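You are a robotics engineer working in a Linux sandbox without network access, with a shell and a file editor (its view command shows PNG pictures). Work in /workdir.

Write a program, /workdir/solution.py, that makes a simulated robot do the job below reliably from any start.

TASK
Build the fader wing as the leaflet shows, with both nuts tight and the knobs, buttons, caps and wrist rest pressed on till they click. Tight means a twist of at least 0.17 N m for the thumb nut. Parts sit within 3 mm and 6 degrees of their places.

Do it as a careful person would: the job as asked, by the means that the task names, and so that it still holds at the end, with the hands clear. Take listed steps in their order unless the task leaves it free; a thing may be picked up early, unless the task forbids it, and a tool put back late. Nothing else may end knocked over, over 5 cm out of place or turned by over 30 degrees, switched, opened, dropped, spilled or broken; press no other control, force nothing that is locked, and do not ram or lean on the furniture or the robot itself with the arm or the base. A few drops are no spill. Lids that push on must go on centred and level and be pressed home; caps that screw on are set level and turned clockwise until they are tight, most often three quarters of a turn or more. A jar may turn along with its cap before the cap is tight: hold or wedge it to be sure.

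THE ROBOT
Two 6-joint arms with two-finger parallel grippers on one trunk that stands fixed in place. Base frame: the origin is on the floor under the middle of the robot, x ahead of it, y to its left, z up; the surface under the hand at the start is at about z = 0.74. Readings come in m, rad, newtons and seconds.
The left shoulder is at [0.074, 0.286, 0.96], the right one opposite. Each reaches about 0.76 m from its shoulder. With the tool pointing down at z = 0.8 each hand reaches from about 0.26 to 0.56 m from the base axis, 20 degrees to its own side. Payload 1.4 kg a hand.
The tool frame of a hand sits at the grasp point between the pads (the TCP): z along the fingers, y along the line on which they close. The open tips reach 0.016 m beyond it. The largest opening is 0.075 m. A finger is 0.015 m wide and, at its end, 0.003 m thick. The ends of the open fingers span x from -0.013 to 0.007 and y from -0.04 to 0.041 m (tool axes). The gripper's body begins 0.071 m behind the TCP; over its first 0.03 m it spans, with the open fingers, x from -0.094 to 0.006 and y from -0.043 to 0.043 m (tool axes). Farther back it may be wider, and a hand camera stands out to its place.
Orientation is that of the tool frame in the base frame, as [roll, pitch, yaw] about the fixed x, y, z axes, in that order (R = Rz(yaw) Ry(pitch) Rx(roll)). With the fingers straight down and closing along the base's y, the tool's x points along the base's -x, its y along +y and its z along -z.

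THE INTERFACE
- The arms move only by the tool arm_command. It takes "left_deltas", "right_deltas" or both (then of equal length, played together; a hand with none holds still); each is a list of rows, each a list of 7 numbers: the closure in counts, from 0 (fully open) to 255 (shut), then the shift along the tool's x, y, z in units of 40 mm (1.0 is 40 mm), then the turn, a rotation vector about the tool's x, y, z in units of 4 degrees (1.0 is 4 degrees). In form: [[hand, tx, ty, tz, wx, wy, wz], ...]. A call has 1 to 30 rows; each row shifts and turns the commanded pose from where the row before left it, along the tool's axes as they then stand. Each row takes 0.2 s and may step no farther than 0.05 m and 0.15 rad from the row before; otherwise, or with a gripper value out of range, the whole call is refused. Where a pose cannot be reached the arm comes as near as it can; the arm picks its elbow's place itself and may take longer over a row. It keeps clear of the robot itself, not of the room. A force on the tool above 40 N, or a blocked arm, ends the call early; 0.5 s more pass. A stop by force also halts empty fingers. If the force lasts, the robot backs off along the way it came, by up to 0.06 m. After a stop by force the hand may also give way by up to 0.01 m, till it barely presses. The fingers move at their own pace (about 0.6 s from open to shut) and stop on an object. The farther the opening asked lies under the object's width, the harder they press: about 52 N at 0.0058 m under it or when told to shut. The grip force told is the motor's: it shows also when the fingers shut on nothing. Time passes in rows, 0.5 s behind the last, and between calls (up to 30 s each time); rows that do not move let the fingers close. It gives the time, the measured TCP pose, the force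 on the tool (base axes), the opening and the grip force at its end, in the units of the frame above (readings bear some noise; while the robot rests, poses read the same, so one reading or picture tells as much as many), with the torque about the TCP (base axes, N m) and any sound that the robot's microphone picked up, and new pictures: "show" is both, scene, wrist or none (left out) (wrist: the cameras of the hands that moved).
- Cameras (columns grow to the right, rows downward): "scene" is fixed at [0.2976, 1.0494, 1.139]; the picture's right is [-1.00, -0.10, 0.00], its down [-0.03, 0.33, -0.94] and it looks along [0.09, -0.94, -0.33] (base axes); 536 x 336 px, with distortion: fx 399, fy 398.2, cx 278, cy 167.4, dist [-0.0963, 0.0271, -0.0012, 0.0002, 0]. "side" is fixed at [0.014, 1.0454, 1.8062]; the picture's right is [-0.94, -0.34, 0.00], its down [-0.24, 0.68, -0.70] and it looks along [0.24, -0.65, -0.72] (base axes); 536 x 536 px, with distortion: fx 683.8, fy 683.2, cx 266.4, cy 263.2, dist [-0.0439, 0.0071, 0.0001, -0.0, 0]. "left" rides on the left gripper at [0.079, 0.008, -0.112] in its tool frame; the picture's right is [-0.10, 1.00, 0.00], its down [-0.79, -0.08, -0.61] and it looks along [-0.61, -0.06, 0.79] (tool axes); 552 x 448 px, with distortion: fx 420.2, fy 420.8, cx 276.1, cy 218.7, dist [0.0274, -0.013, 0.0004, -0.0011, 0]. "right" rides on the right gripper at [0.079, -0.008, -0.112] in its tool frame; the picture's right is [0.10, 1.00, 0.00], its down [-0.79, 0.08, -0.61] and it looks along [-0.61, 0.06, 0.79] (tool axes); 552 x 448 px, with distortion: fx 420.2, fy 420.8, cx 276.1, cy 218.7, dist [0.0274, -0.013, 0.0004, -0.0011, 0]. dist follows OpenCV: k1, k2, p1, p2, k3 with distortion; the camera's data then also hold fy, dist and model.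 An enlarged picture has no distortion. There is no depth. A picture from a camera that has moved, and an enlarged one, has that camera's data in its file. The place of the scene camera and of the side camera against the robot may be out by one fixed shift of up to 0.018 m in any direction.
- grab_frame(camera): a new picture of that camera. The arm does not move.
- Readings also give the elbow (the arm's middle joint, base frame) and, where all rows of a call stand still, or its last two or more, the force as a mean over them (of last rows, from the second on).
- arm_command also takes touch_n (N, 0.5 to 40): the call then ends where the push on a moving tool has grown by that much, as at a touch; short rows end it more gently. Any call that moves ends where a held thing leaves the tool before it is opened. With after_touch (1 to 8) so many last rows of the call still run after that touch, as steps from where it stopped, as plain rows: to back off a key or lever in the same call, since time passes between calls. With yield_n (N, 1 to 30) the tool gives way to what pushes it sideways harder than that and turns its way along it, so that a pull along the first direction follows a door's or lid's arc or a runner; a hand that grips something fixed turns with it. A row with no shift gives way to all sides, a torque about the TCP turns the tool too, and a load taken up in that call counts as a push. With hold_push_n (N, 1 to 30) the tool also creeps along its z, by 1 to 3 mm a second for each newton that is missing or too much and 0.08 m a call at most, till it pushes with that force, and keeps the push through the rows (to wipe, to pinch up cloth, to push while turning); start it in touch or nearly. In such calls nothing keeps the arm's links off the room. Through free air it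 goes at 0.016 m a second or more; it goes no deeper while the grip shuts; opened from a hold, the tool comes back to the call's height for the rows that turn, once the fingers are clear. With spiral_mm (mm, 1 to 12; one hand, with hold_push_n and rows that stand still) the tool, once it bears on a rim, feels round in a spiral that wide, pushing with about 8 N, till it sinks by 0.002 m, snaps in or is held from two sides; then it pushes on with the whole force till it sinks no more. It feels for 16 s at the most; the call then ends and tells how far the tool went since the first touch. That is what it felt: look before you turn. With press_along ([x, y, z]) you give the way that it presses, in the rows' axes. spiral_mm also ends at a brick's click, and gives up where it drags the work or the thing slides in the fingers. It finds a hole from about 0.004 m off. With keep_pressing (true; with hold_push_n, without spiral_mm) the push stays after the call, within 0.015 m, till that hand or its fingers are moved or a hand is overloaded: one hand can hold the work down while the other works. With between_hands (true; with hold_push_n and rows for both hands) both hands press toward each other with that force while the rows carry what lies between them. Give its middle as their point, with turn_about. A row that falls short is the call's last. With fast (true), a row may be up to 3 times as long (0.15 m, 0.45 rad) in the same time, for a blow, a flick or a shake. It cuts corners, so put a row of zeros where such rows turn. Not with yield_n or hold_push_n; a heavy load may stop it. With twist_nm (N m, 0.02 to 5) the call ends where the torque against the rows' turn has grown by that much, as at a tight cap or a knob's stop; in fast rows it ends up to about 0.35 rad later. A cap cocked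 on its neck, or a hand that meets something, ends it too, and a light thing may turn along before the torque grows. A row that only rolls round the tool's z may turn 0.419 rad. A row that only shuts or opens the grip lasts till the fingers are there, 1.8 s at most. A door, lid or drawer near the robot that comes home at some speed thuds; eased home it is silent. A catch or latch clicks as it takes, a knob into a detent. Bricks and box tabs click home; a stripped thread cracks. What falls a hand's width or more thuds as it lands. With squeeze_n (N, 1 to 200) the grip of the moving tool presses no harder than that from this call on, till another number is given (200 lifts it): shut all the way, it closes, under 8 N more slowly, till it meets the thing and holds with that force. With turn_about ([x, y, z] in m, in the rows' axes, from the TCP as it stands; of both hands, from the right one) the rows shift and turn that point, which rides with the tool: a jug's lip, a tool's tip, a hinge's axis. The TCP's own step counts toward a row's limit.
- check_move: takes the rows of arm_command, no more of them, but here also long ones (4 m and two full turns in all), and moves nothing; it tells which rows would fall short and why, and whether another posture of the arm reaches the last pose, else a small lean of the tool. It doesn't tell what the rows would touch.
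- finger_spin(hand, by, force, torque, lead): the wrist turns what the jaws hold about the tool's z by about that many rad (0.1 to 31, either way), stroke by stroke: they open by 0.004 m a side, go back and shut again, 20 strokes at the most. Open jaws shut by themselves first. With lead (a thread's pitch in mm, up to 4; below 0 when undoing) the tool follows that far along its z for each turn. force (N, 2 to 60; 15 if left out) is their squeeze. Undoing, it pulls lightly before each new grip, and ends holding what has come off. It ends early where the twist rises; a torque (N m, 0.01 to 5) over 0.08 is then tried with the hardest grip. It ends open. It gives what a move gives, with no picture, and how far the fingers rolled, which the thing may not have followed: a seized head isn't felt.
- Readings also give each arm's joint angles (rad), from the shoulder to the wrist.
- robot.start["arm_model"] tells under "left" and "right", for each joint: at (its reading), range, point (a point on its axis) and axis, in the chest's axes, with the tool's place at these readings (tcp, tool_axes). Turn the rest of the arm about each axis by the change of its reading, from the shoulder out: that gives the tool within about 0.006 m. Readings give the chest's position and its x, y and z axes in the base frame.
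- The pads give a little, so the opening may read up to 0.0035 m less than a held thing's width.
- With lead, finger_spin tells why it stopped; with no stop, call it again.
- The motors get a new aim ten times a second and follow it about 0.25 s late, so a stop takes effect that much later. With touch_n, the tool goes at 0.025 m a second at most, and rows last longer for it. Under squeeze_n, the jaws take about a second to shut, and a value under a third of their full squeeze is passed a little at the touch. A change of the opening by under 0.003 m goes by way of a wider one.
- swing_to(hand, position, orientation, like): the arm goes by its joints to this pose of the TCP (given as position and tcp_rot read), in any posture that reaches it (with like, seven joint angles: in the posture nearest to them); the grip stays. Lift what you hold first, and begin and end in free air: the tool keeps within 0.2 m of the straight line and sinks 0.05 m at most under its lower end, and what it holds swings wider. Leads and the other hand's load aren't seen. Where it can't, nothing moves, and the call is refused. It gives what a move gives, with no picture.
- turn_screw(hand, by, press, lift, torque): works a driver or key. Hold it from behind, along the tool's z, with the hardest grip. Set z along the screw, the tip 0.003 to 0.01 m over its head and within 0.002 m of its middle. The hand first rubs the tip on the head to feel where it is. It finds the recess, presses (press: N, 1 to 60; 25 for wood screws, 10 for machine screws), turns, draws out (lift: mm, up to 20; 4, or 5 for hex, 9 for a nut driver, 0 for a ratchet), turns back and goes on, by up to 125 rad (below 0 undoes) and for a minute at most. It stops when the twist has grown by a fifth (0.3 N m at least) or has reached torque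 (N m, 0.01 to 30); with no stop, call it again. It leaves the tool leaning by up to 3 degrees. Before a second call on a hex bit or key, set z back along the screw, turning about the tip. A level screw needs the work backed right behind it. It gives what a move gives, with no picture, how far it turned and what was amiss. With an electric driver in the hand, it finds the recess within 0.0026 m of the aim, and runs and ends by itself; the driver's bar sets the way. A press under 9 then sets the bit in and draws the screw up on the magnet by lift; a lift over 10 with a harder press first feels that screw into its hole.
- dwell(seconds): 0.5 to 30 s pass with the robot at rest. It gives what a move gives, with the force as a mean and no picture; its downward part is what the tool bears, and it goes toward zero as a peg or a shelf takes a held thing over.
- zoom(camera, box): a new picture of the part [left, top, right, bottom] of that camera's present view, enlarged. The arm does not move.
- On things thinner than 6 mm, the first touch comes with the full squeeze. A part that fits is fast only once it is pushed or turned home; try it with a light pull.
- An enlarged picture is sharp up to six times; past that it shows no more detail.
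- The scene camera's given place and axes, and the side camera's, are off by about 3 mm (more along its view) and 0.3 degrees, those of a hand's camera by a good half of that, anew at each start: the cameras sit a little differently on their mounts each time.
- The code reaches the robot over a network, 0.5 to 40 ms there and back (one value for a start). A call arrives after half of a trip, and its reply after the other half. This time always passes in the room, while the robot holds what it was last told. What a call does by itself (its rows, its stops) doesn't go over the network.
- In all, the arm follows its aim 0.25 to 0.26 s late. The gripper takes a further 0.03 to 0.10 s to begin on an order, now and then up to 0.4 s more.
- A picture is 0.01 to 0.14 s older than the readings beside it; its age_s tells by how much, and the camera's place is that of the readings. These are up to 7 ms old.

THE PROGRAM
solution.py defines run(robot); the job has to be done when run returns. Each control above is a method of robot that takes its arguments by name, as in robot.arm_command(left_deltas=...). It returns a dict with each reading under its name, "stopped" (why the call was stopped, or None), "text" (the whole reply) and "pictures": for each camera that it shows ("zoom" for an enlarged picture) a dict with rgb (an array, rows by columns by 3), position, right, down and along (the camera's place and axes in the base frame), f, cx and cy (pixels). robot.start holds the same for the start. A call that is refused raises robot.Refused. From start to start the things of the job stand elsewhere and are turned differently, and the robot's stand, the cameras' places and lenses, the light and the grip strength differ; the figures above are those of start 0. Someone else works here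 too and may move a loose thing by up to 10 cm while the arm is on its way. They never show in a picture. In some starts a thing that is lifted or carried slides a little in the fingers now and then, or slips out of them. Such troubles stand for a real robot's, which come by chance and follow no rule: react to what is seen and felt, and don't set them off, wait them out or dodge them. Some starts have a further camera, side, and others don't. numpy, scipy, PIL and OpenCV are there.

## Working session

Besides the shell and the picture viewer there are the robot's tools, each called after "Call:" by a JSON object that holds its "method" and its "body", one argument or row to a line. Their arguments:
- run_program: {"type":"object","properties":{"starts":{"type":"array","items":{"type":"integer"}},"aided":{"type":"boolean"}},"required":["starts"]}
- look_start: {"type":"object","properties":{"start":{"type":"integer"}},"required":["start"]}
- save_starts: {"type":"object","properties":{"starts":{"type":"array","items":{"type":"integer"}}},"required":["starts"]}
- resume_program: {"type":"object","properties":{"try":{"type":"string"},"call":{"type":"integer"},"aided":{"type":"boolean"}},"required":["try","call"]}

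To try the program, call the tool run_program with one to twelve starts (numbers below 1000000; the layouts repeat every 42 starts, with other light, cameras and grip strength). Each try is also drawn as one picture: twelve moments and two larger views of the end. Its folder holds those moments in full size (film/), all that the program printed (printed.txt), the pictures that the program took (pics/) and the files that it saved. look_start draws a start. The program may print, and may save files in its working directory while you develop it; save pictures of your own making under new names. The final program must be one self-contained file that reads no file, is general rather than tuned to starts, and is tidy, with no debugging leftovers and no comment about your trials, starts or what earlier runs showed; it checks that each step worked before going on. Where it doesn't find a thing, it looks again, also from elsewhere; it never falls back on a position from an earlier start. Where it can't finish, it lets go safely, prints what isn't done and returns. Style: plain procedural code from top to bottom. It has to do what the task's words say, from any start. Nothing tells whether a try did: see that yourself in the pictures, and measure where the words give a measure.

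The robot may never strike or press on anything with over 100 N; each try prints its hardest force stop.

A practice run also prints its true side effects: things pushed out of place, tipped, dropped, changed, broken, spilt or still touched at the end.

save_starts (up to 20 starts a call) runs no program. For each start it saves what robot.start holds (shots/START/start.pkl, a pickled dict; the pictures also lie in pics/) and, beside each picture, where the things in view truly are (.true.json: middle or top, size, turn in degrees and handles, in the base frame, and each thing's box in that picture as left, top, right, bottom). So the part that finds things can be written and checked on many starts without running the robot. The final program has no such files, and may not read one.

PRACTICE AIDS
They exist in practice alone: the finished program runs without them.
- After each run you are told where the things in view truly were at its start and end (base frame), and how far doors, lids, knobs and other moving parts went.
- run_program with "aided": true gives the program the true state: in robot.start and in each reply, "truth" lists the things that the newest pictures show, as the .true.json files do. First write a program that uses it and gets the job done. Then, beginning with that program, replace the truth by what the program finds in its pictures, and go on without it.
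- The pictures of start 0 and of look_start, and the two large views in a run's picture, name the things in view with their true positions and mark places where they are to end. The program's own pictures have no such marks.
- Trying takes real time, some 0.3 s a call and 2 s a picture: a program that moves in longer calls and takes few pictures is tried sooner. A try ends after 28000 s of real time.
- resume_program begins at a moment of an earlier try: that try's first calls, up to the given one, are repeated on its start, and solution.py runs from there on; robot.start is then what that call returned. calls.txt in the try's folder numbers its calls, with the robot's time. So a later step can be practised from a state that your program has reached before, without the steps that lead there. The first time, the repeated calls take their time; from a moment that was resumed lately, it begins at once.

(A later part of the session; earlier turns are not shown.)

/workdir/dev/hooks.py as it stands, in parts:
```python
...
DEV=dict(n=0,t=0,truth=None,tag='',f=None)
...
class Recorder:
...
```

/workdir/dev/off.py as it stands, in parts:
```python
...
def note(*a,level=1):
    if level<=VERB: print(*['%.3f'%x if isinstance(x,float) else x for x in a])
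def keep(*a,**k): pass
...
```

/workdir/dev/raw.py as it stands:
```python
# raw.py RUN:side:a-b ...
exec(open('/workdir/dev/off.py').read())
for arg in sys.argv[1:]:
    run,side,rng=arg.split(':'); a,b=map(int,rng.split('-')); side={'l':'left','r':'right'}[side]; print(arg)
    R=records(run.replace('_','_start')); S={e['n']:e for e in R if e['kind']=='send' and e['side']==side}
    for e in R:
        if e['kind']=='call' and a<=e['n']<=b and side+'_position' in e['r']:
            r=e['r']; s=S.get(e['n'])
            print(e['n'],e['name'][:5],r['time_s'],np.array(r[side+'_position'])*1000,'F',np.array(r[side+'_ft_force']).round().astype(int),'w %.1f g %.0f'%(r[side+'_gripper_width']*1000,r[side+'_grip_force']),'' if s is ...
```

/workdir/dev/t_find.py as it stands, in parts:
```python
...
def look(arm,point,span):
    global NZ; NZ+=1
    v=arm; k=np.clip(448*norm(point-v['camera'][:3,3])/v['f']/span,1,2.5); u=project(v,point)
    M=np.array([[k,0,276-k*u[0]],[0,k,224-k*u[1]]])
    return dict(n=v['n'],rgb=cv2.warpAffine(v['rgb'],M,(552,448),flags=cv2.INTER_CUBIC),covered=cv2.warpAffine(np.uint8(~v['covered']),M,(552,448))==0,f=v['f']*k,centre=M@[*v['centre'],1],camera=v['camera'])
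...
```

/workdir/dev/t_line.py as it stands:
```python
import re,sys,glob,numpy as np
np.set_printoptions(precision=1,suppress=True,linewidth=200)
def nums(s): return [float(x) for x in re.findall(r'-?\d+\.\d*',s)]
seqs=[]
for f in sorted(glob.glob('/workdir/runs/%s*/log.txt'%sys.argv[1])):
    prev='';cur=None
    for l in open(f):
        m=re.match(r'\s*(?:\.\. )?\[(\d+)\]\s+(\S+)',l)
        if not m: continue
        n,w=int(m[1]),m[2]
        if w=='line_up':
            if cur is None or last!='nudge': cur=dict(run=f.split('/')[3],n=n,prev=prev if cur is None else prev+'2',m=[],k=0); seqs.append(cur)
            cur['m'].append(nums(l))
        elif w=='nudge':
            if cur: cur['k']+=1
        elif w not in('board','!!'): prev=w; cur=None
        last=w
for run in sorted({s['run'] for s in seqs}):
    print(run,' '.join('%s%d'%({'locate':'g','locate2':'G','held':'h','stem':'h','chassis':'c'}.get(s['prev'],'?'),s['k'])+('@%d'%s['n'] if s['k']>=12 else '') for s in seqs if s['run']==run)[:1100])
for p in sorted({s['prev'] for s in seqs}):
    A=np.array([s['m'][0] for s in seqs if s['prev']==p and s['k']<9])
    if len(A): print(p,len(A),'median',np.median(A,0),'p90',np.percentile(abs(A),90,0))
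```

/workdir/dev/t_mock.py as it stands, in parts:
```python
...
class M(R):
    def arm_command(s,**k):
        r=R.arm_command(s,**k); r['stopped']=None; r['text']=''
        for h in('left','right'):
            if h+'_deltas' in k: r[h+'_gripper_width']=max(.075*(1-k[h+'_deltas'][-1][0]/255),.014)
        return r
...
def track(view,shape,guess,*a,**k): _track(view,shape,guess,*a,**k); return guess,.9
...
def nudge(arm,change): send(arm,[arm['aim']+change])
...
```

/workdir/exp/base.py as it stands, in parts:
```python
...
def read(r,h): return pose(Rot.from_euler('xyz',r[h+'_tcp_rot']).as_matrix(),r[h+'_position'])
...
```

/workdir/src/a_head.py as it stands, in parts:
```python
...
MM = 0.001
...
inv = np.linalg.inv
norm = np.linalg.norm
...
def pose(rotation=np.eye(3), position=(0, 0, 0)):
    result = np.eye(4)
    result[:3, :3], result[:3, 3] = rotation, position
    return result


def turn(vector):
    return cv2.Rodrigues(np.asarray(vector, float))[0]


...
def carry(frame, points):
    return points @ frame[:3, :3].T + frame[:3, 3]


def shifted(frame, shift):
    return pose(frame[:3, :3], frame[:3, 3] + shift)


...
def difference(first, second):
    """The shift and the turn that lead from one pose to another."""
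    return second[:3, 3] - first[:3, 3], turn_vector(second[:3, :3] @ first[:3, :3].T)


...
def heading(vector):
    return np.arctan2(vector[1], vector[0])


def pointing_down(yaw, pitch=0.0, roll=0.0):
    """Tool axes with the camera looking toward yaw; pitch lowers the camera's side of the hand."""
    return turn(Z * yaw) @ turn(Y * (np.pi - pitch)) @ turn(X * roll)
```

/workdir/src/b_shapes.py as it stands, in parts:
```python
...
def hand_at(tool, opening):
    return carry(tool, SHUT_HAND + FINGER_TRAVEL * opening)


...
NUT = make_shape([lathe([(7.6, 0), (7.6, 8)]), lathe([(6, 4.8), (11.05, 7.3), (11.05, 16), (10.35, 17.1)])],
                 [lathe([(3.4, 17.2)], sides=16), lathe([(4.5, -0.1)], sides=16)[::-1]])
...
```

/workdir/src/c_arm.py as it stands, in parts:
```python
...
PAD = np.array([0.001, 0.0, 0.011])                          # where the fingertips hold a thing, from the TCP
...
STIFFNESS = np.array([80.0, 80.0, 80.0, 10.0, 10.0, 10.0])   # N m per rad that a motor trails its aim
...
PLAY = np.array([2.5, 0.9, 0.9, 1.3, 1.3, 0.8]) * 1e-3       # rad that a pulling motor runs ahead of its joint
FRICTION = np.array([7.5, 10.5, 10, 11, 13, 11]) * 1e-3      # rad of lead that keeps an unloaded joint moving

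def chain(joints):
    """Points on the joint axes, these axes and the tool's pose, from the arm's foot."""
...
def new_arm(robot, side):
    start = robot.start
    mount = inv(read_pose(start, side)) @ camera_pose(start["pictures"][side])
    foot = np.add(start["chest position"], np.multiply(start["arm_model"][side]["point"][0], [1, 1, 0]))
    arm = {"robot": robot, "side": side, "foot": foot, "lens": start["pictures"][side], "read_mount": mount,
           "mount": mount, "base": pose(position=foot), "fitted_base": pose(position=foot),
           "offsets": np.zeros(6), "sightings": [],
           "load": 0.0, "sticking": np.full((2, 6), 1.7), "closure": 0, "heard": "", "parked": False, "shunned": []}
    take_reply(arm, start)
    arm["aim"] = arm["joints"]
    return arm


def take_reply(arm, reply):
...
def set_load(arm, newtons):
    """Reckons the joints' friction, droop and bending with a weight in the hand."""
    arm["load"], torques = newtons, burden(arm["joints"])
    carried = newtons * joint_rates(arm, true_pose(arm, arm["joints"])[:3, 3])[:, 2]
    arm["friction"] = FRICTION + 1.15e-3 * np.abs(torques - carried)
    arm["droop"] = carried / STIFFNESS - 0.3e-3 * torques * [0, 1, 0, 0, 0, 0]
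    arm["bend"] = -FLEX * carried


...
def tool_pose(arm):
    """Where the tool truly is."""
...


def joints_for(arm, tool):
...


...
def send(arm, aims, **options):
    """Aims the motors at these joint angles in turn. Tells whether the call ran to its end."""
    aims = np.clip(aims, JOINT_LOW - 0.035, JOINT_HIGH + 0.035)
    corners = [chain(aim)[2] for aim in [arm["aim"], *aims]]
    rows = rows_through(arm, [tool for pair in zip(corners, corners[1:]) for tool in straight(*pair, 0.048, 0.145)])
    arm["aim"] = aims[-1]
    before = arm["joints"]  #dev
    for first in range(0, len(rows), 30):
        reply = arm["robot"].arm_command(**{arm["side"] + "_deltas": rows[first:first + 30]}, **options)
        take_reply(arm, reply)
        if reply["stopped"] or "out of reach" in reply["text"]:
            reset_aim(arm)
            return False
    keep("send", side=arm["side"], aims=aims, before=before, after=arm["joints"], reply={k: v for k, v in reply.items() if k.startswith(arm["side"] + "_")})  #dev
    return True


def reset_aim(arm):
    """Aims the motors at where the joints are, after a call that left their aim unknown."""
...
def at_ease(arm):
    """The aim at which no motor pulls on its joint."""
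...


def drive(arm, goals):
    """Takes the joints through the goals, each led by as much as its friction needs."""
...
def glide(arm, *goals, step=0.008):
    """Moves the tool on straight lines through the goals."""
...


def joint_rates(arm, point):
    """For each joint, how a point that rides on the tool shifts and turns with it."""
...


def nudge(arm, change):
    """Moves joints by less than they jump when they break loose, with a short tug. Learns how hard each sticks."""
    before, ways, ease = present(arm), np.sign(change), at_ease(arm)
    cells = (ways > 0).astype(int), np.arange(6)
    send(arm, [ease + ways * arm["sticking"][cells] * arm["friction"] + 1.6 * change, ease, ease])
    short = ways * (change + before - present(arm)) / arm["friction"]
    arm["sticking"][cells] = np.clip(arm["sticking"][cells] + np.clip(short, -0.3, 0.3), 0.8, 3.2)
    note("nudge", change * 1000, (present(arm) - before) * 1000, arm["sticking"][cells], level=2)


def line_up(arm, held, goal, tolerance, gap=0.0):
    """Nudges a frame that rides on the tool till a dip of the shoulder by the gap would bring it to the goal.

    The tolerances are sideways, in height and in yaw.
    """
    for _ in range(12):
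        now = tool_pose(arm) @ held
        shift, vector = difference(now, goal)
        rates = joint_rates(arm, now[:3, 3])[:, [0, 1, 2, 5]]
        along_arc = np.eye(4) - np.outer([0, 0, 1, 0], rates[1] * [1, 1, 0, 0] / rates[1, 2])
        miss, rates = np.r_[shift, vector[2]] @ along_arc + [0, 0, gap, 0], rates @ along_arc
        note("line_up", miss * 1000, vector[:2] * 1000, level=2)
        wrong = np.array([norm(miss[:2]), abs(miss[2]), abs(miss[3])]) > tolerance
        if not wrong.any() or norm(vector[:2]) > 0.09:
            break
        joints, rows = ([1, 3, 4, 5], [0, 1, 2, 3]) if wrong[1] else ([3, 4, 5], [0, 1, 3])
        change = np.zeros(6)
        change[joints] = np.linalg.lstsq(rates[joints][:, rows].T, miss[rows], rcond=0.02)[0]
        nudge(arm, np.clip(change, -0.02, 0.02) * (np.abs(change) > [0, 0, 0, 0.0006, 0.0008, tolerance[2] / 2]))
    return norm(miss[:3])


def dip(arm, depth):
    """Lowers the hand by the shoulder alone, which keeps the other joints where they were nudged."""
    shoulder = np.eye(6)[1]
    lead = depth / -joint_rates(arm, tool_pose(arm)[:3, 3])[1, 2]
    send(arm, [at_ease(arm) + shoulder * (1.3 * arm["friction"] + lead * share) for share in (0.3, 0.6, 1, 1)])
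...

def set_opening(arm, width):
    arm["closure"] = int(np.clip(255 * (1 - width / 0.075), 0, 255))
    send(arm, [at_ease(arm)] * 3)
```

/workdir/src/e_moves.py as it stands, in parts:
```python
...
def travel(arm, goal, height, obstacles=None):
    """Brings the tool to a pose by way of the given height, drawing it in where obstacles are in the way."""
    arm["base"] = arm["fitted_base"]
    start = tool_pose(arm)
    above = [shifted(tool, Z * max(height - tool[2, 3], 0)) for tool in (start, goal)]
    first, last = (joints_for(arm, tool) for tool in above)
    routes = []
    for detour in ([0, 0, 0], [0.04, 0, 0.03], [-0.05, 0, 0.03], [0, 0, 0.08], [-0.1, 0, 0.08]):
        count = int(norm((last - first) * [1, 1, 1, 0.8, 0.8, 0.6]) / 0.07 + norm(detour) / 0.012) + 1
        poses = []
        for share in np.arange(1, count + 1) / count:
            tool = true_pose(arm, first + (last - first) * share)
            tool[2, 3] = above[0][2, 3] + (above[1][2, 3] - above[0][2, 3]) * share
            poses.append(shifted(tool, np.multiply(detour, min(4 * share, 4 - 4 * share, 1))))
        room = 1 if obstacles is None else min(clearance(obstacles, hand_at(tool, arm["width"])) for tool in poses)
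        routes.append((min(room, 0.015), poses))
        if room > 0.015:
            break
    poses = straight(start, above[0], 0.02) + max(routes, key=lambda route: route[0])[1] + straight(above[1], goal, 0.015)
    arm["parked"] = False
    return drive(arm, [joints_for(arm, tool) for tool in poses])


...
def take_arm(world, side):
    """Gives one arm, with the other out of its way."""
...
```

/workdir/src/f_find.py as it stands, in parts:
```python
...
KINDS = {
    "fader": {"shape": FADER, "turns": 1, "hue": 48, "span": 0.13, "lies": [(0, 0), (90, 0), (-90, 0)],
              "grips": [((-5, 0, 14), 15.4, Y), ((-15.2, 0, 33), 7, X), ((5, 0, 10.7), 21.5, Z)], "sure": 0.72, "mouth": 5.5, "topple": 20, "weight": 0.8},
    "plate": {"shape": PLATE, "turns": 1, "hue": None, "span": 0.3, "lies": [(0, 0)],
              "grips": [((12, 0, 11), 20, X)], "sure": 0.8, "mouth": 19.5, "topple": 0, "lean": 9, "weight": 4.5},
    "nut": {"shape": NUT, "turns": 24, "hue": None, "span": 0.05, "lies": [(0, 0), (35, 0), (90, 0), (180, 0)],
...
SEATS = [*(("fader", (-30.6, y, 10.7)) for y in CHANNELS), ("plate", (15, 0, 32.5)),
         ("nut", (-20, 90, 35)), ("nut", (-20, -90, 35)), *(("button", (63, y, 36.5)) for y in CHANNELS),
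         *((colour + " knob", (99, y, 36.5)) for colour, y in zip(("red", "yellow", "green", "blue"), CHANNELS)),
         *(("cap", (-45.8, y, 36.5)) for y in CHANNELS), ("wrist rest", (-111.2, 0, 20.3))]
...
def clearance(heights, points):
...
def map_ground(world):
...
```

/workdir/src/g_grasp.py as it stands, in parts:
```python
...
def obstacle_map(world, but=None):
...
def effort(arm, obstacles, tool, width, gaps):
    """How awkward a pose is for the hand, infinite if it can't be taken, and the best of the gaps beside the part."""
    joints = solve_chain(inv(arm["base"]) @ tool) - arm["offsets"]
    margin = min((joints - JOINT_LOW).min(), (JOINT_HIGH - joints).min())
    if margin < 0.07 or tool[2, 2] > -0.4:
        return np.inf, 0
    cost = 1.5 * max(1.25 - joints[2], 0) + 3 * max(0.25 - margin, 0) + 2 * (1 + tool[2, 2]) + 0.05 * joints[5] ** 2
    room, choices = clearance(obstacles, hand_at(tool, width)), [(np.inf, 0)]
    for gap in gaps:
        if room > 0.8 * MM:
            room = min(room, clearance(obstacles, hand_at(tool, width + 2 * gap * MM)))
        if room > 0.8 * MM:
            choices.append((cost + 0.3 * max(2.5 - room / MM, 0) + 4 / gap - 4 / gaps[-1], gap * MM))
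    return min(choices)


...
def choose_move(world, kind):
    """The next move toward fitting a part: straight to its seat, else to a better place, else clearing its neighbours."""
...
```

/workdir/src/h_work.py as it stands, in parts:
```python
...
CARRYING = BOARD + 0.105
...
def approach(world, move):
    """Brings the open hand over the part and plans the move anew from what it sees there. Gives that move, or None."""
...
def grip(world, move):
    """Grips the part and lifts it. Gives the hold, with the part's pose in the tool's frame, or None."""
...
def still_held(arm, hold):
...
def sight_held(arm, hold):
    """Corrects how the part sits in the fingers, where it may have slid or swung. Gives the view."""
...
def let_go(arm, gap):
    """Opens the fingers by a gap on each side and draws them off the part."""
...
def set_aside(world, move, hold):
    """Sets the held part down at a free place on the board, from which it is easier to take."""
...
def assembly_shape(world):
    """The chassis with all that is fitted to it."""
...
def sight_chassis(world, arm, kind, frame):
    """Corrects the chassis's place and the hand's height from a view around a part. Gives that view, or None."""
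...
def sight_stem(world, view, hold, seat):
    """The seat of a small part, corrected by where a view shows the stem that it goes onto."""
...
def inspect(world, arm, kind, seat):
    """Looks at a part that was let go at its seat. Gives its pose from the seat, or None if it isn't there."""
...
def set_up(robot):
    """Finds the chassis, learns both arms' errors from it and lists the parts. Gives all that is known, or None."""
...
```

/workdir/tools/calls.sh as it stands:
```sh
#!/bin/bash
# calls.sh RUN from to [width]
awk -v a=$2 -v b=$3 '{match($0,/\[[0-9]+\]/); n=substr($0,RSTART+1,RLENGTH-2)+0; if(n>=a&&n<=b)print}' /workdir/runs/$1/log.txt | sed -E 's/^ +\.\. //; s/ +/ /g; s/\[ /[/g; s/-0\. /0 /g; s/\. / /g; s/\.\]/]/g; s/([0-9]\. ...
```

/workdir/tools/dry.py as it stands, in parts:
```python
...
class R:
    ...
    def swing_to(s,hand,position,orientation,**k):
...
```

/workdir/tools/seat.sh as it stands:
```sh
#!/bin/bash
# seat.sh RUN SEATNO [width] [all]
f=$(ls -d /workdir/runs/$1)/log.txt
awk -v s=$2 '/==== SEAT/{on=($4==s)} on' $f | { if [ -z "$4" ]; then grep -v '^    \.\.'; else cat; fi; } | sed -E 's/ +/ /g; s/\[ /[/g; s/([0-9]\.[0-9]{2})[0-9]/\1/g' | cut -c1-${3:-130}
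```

View /workdir/view/a.png

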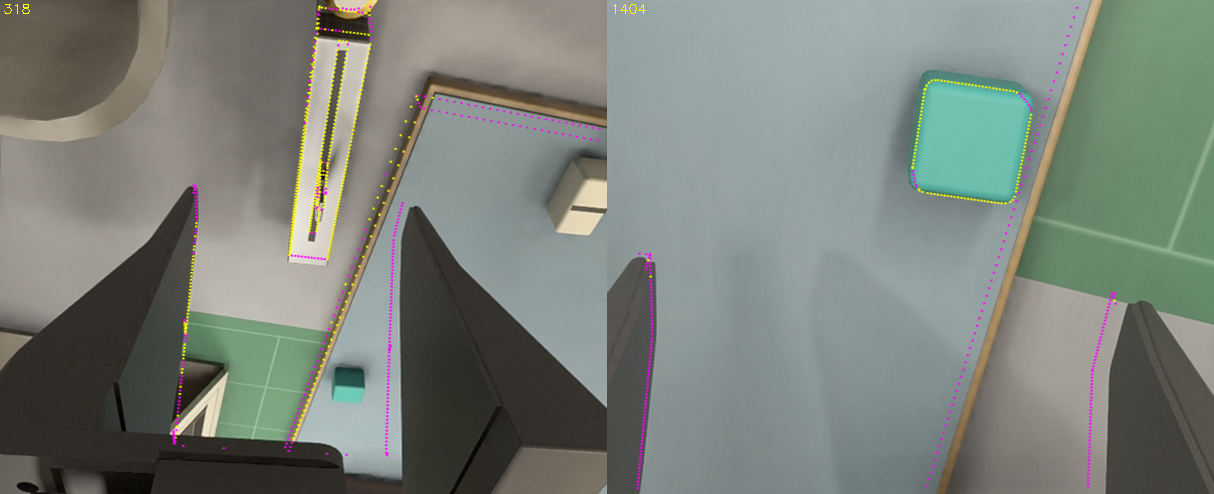

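```bash
cd /workdir
cat > tools/sub.py <<'EOF'
def sub(f,*pairs):
    f='/workdir/'+f; s=open(f).read()
    for a,b in zip(pairs[::2],pairs[1::2]):
        assert s.count(a)==1,(s.count(a),a); s=s.replace(a,b)
    open(f,'w').write(s)
def redef(f,name,text):
    import re
    f='/workdir/'+f; s=open(f).read()
    m=re.search(r'^def %s\(.*?(?=\n\n\n|\Z)'%name,s,re.S|re.M); assert m,name
    s=s[:m.start()]+(text.strip('\n')+(s[m.end():] or '\n') if text.strip() else s[m.end()+3:]); open(f,'w').write(s)
EOF
cat > /tmp/e.py <<'EOF'
exec(open('/workdir/tools/sub.py').read())
sub('src/c_arm.py',
"FRICTION = np.array([7.5, 10.5, 10, 11, 13, 11]) * 1e-3      # rad of lead that keeps an unloaded joint moving",
"FRICTION = np.array([5.5, 10.5, 10, 11, 13, 10]) * 1e-3      # rad of lead that keeps an unloaded joint moving\nDROOP = np.array([0.0, 0.35, 0.6, 0.0, 0.0, 0.0]) * 1e-3     # rad per N m that a joint rests below its aim",
"0.3e-3 * torques * [0, 1, 0, 0, 0, 0]","DROOP * torques",
'"sticking": np.full((2, 6), 1.7)','"sticking": np.full((2, 6), 1.55)',
"            reset_aim(arm)\n",'            renew_aim(arm, arm["joints"])\n',
"np.clip(short, -0.3, 0.3), 0.8, 3.2)","np.clip(short, -0.3, 0.3), 1, [3, 1.9, 3, 3, 3, 3])")
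redef('src/c_arm.py','reset_aim','''
def renew_aim(arm, aim):
    """Tells the motors their aim outright: the steps from aim to aim drift, and a stop of either arm cancels them."""
    side, tool = arm["side"], shifted(chain(aim)[2], arm["foot"])
    arm["aim"] = aim
    with contextlib.suppress(arm["robot"].Refused):
        take_reply(arm, arm["robot"].swing_to(hand=side, position=tool[:3, 3].tolist(),
                                              orientation=Rotation.from_matrix(tool[:3, :3]).as_euler("xyz").tolist(),
                                              like=list(arm["reply"][side + "_joint angles"])))
        note("renewed", (aim - arm["joints"]) * 1000, level=2)
''')
redef('src/c_arm.py','line_up','''
def line_up(arm, held, goal, tolerance, gap=0.0):
    """Nudges a frame that rides on the tool till a dip of the shoulder by the gap would bring it to the goal.

    The tolerances are sideways, in height and in yaw. Gives the distance that is left.
    """
    sticking, misses = arm["sticking"].copy(), []
    while True:
        now = tool_pose(arm) @ held
        shift, vector = difference(now, goal)
        rates = joint_rates(arm, now[:3, 3])[:, [0, 1, 2, 5]]
        along_arc = np.eye(4) - np.outer([0, 0, 1, 0], rates[1] * [1, 1, 0, 0] / rates[1, 2])
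        miss, rates = np.r_[shift, vector[2]] @ along_arc + [0, 0, gap, 0], rates @ along_arc
        note("line_up", miss * 1000, vector[:2] * 1000, level=2)
        misses.append(norm(miss[:3]))
        wrong = np.array([norm(miss[:2]), abs(miss[2]), abs(miss[3])]) > tolerance
        if not wrong.any():
            return misses[-1]
        if len(misses) > 10 or (len(misses) > 3 and min(misses[-3:]) > max(0.002, 0.75 * misses[-4])):
            arm["sticking"] = sticking
            return misses[-1]
        joints, rows = ([1, 3, 4, 5], [0, 1, 2, 3]) if wrong[1] else ([3, 4, 5], [0, 1, 3])
        change = np.zeros(6)
        change[joints] = np.linalg.lstsq(rates[joints][:, rows].T, miss[rows], rcond=0.02)[0]
        nudge(arm, np.clip(change, -0.014, 0.014) * (np.abs(change) > [0, 0, 0, 0.0006, 0.0008, tolerance[2] / 2]))
''')
redef('src/c_arm.py','press','''
def height_over(arm, tool):
    return (tool_pose(arm) - tool)[2, 3]


def press(arm, goal, force, sway=1.0, rows=7):
    """Presses the tool down toward a pose beneath it. A sway of 1 just shakes the wrist free of its friction."""
    goal = shifted(goal, Z * height_over(arm, goal))
    aim = joints_for(arm, goal) - arm["bend"] + arm["droop"] + arm["friction"] * [0, 1, 0, 0, 0, 0]
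    aim -= force * joint_rates(arm, carry(goal, PAD))[:, 2] / STIFFNESS
    waves = np.sin(np.arange(rows)[:, None] * [1.05, 1.57, 1.57, 0.85, 1.25, 1.05] + [1.57, 0, 3.14, 0, 4.71, 0.5])
    return send(arm, [(arm["aim"] + aim) / 2, *(aim + waves * arm["friction"] * [1, 0.3, 0.3, sway, sway, sway]), aim])
''')
redef('src/c_arm.py','set_opening','''
def set_opening(arm, width, squeeze=200):
    arm["closure"] = int(np.clip(255 * (1 - width / 0.075), 0, 255))
    send(arm, [at_ease(arm)] * (3 if squeeze == 200 else 7), squeeze_n=squeeze)
''')
sub('src/e_moves.py','''    return drive(arm, [joints_for(arm, tool) for tool in poses])
''','''    arrived = drive(arm, [joints_for(arm, tool) for tool in poses])
    renew_aim(arm, arm["aim"])
    return arrived
''')
sub('src/g_grasp.py','''    cost = 1.5 * max(1.25 - joints[2], 0) + 3 * max(0.25 - margin, 0) + 2 * (1 + tool[2, 2]) + 0.05 * joints[5] ** 2
    room, choices = clearance(obstacles, hand_at(tool, width)), [(np.inf, 0)]
''','''    hand = hand_at(tool, width)
    cost = 1.5 * max(1.25 - joints[2], 0) + 14 * max(0.95 - joints[2], 0) ** 2 + 3 * max(0.25 - margin, 0)
    cost += 2 * (1 + tool[2, 2]) + 0.05 * joints[5] ** 2 + 50 * (0.195 - hand[hand[:, 2] < 0.93, 0].min(initial=0.195))
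    room, choices = clearance(obstacles, hand), [(np.inf, 0)]
''')
redef('src/h_work.py','insert','''
def aim_at_seat(world, arm, hold, planned, aside):
    """Lines the held part up just over its seat and dips it. Gives the tool's pose for the seated part, or None."""
    kind = hold["kind"]
    mouth = (KINDS[kind]["mouth"] - KINDS[kind].get("short", 0)) * MM
    tolerance = np.array([0.35 * MM, 1.5 * MM, 0.005 if KINDS[kind]["span"] > 0.1 else 0.01 * KINDS[kind]["turns"]])
    DEV["tag"] = "hover " + kind  #dev
    if not still_held(arm, hold) or not (kind == "plate" or sight_chassis(world, arm, kind, tool_pose(arm) @ hold["pose"])):
        return None
    entry = shifted(sight_stem(world, sight_held(arm, hold), hold, planned), aside + Z * mouth)
    tool, off_the_ledge = world["chassis"] @ entry @ inv(hold["pose"]), world["chassis"][:3, 0] * (kind == "fader")
    glide(arm, shifted(tool, Z * max(0.012, 0.028 - mouth) + 0.004 * off_the_ledge), shifted(tool, Z * 0.005 + 0.002 * X), step=0.006)
    line_up(arm, hold["pose"], world["chassis"] @ entry, tolerance * [3, 1, 2], 0.004)
    DEV["tag"] = "near " + kind  #dev
    if kind != "plate":
        sight_chassis(world, arm, kind, tool_pose(arm) @ hold["pose"])
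    DEV["miss"] = line_up(arm, hold["pose"], world["chassis"] @ entry, tolerance, 0.0037)
    tool = world["chassis"] @ entry @ inv(hold["pose"])
    dip(arm, height_over(arm, tool) + 0.003)
    return shifted(tool, -Z * mouth)
''')
EOF
python /tmp/e.py; cat > dev/x6.py <<'EOF'
def take(world,kind,index):
    real=list(world['fitted']); seats=list(SEATS); SEATS[len(real)]=seats[index]
    try:
      for _ in range(6):
        move=choose_move(world,kind)
        note('MOVE',kind,move['arm']['side'],move['make_goals'].__name__,float(move['cost']),move['tool'][:3,2])
        if kind=='plate':
            arm=take_arm(world,'left'); travel(arm,shifted(move['goal']@move['grasp']['tool'],Z*.03),CARRYING); sight_chassis(world,arm,'nut',move['goal'])
        move=approach(world,move); hold=move and grip(world,move)
        if hold and move['make_goals'] is board_goals: set_aside(world,move,hold)
        elif hold: return move,hold
    finally: SEATS[:]=seats
def where(arm,hold,tool): return np.r_[difference(tool@hold['pose'],tool_pose(arm)@hold['pose'])]*1000
def trials(world,kind,index,plan):
    move,hold=take(world,kind,index); arm=move['arm']; planned=inv(world['chassis'])@move['goal']
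    mouth=(KINDS[kind]['mouth']-KINDS[kind].get('short',0))*MM; rng=np.random.default_rng(int(arm['joints'][0]*1e6)%9999)
    hover=lambda: shifted(world['chassis']@planned@inv(hold['pose']),Z*max(mouth+.014,.032))
    travel(arm,hover(),CARRYING+.015,obstacle_map(world))
    for k,(size,method) in enumerate(plan+[(0,0)]*3):
        aside=turn(Z*rng.uniform(0,6.3))@X*size*MM
        tool=aim_at_seat(world,arm,hold,planned,aside)
        if tool is None: return None
        s='%s aside %s m%d miss %.1f dip %s'%(kind,aside[:2]*1000,method,DEV['miss']*1000,where(arm,hold,tool)[:3]); arm['heard']=''
        if method==0:
            for sway in(1.8,2.5,3.2,4):
                press(arm,tool,2,sway,15); s+=' w%s'%where(arm,hold,tool)[:3]
                if height_over(arm,tool)<mouth-.0035: break
        else:
            t=arm['reply']['time_s']
            r=arm['robot'].arm_command(left_deltas=[[255,0,0,0,0,0,0]]*4,hold_push_n=5,spiral_mm=method,press_along=(-tool_pose(arm)[2,:3]).tolist())
            take_reply(arm,r); s+=' S%s %.0fs F%s'%(where(arm,hold,tool)[:3],r['time_s']-t,r['left_ft_force']); renew_aim(arm,at_ease(arm))
        if mouth>.008 and height_over(arm,tool)<mouth-.0035: glide(arm,tool,step=.003); s+=' g%s'%where(arm,hold,tool)[:3]
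        press(arm,tool,5); note('TRIAL',s,'p',where(arm,hold,tool),arm['heard'])
        if k>=len(plan) and height_over(arm,tool)<mouth-.0025: break
        glide(arm,shifted(tool,Z*mouth),hover())
    return move,hold,tool
def leave(world,move,kind):
    arm=move['arm']; let_go(arm,move['gap']); seat=inv(world['chassis'])@move['goal']; inspect(world,arm,kind,seat)
    world['fitted'].append((kind,pose(position=np.array(dict(SEATS[::-1])[kind])*MM))); world['assembly']=assembly_shape(world); map_ground(world)
def spin(world,arm):
    seat=pose(position=np.array([-20,90,35])*MM); height=.0055
    def at(yaw):
        c=carry(world['chassis']@seat,Z*(height+.012)); A=pointing_down(heading(c-arm['foot'])+yaw); return pose(A,c-A@PAD)
    def sweep(a,b): return drive(arm,[joints_for(arm,at(y)) for y in np.linspace(a,b,int(abs(b-a)/.135)+2)])
    def state(y): return np.r_[difference(at(y),tool_pose(arm))]*1000,(arm['aim']-arm['joints'])*1000,arm['reply']['left_moment'][2],arm['width']*1000,arm['reply']['left_grip_force'],arm['heard']
    sweep(-arm['joints'][5],-1.9); note('SPIN first',*state(-1.9))
    for squeeze in [8]*13+[5,12,16,20,26,34,200]:
        set_opening(arm,.042); sweep(-1.9,1.9); note('BACK',*state(1.9)[:1])
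        DEV['tag']='spin'; view=sight_chassis(world,arm,'nut',world['chassis']@seat); view=look(arm,carry(world['chassis']@seat,Z*.012),.05)
        frame,score=max((track(view,NUT,shifted(world['chassis']@seat,Z*h*MM),.002,(.0002,.0002,.004,.005,.005,.03),800) for h in(0,2,4,6)),key=lambda f:f[1])
        keep('fit',name='nut',pose=frame,view=view['n'],score=score)
        off=carry(inv(world['chassis']@seat),frame[:3,3]); note('NUT',float(score),off*1000); height=max(off[2],0)
        line_up(arm,pose(),at(1.9),(.002,.002,1))
        set_opening(arm,0,squeeze); sweep(1.9,-1.9); note('SPIN',squeeze,*state(-1.9))
    let_go(arm,.01)
def run(robot):
    robot=Recorder(robot); DEV['tag']='cal'; cv2.setNumThreads(1); k=int(_os.getcwd().split('start')[1])
    world=set_up(robot)
    plan=[(0,0),(1.5,0),(1.5,5),(3.5,0),(1.5,0),(1.5,10),(2.3,0),(0,0),(2.3,5),(1,0)]
    if k in(0,4,6):
        leave(world,trials(world,'plate',4,[(0,0),(3,0),(3,5),(3,10),(2,0)])[0],'plate')
        move,hold,tool=trials(world,'nut',5,[]); spin(world,move['arm'])
    elif k in(2,5,9):
        leave(world,trials(world,'fader',0,plan)[0],'fader'); trials(world,'cap',15,plan)
    else:
        leave(world,trials(world,'button',7,plan)[0],'button'); trials(world,'wrist rest',19,plan[:5])
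EOF
tools/build.sh dev/x6.py
```

```text
1691 solution.py
```

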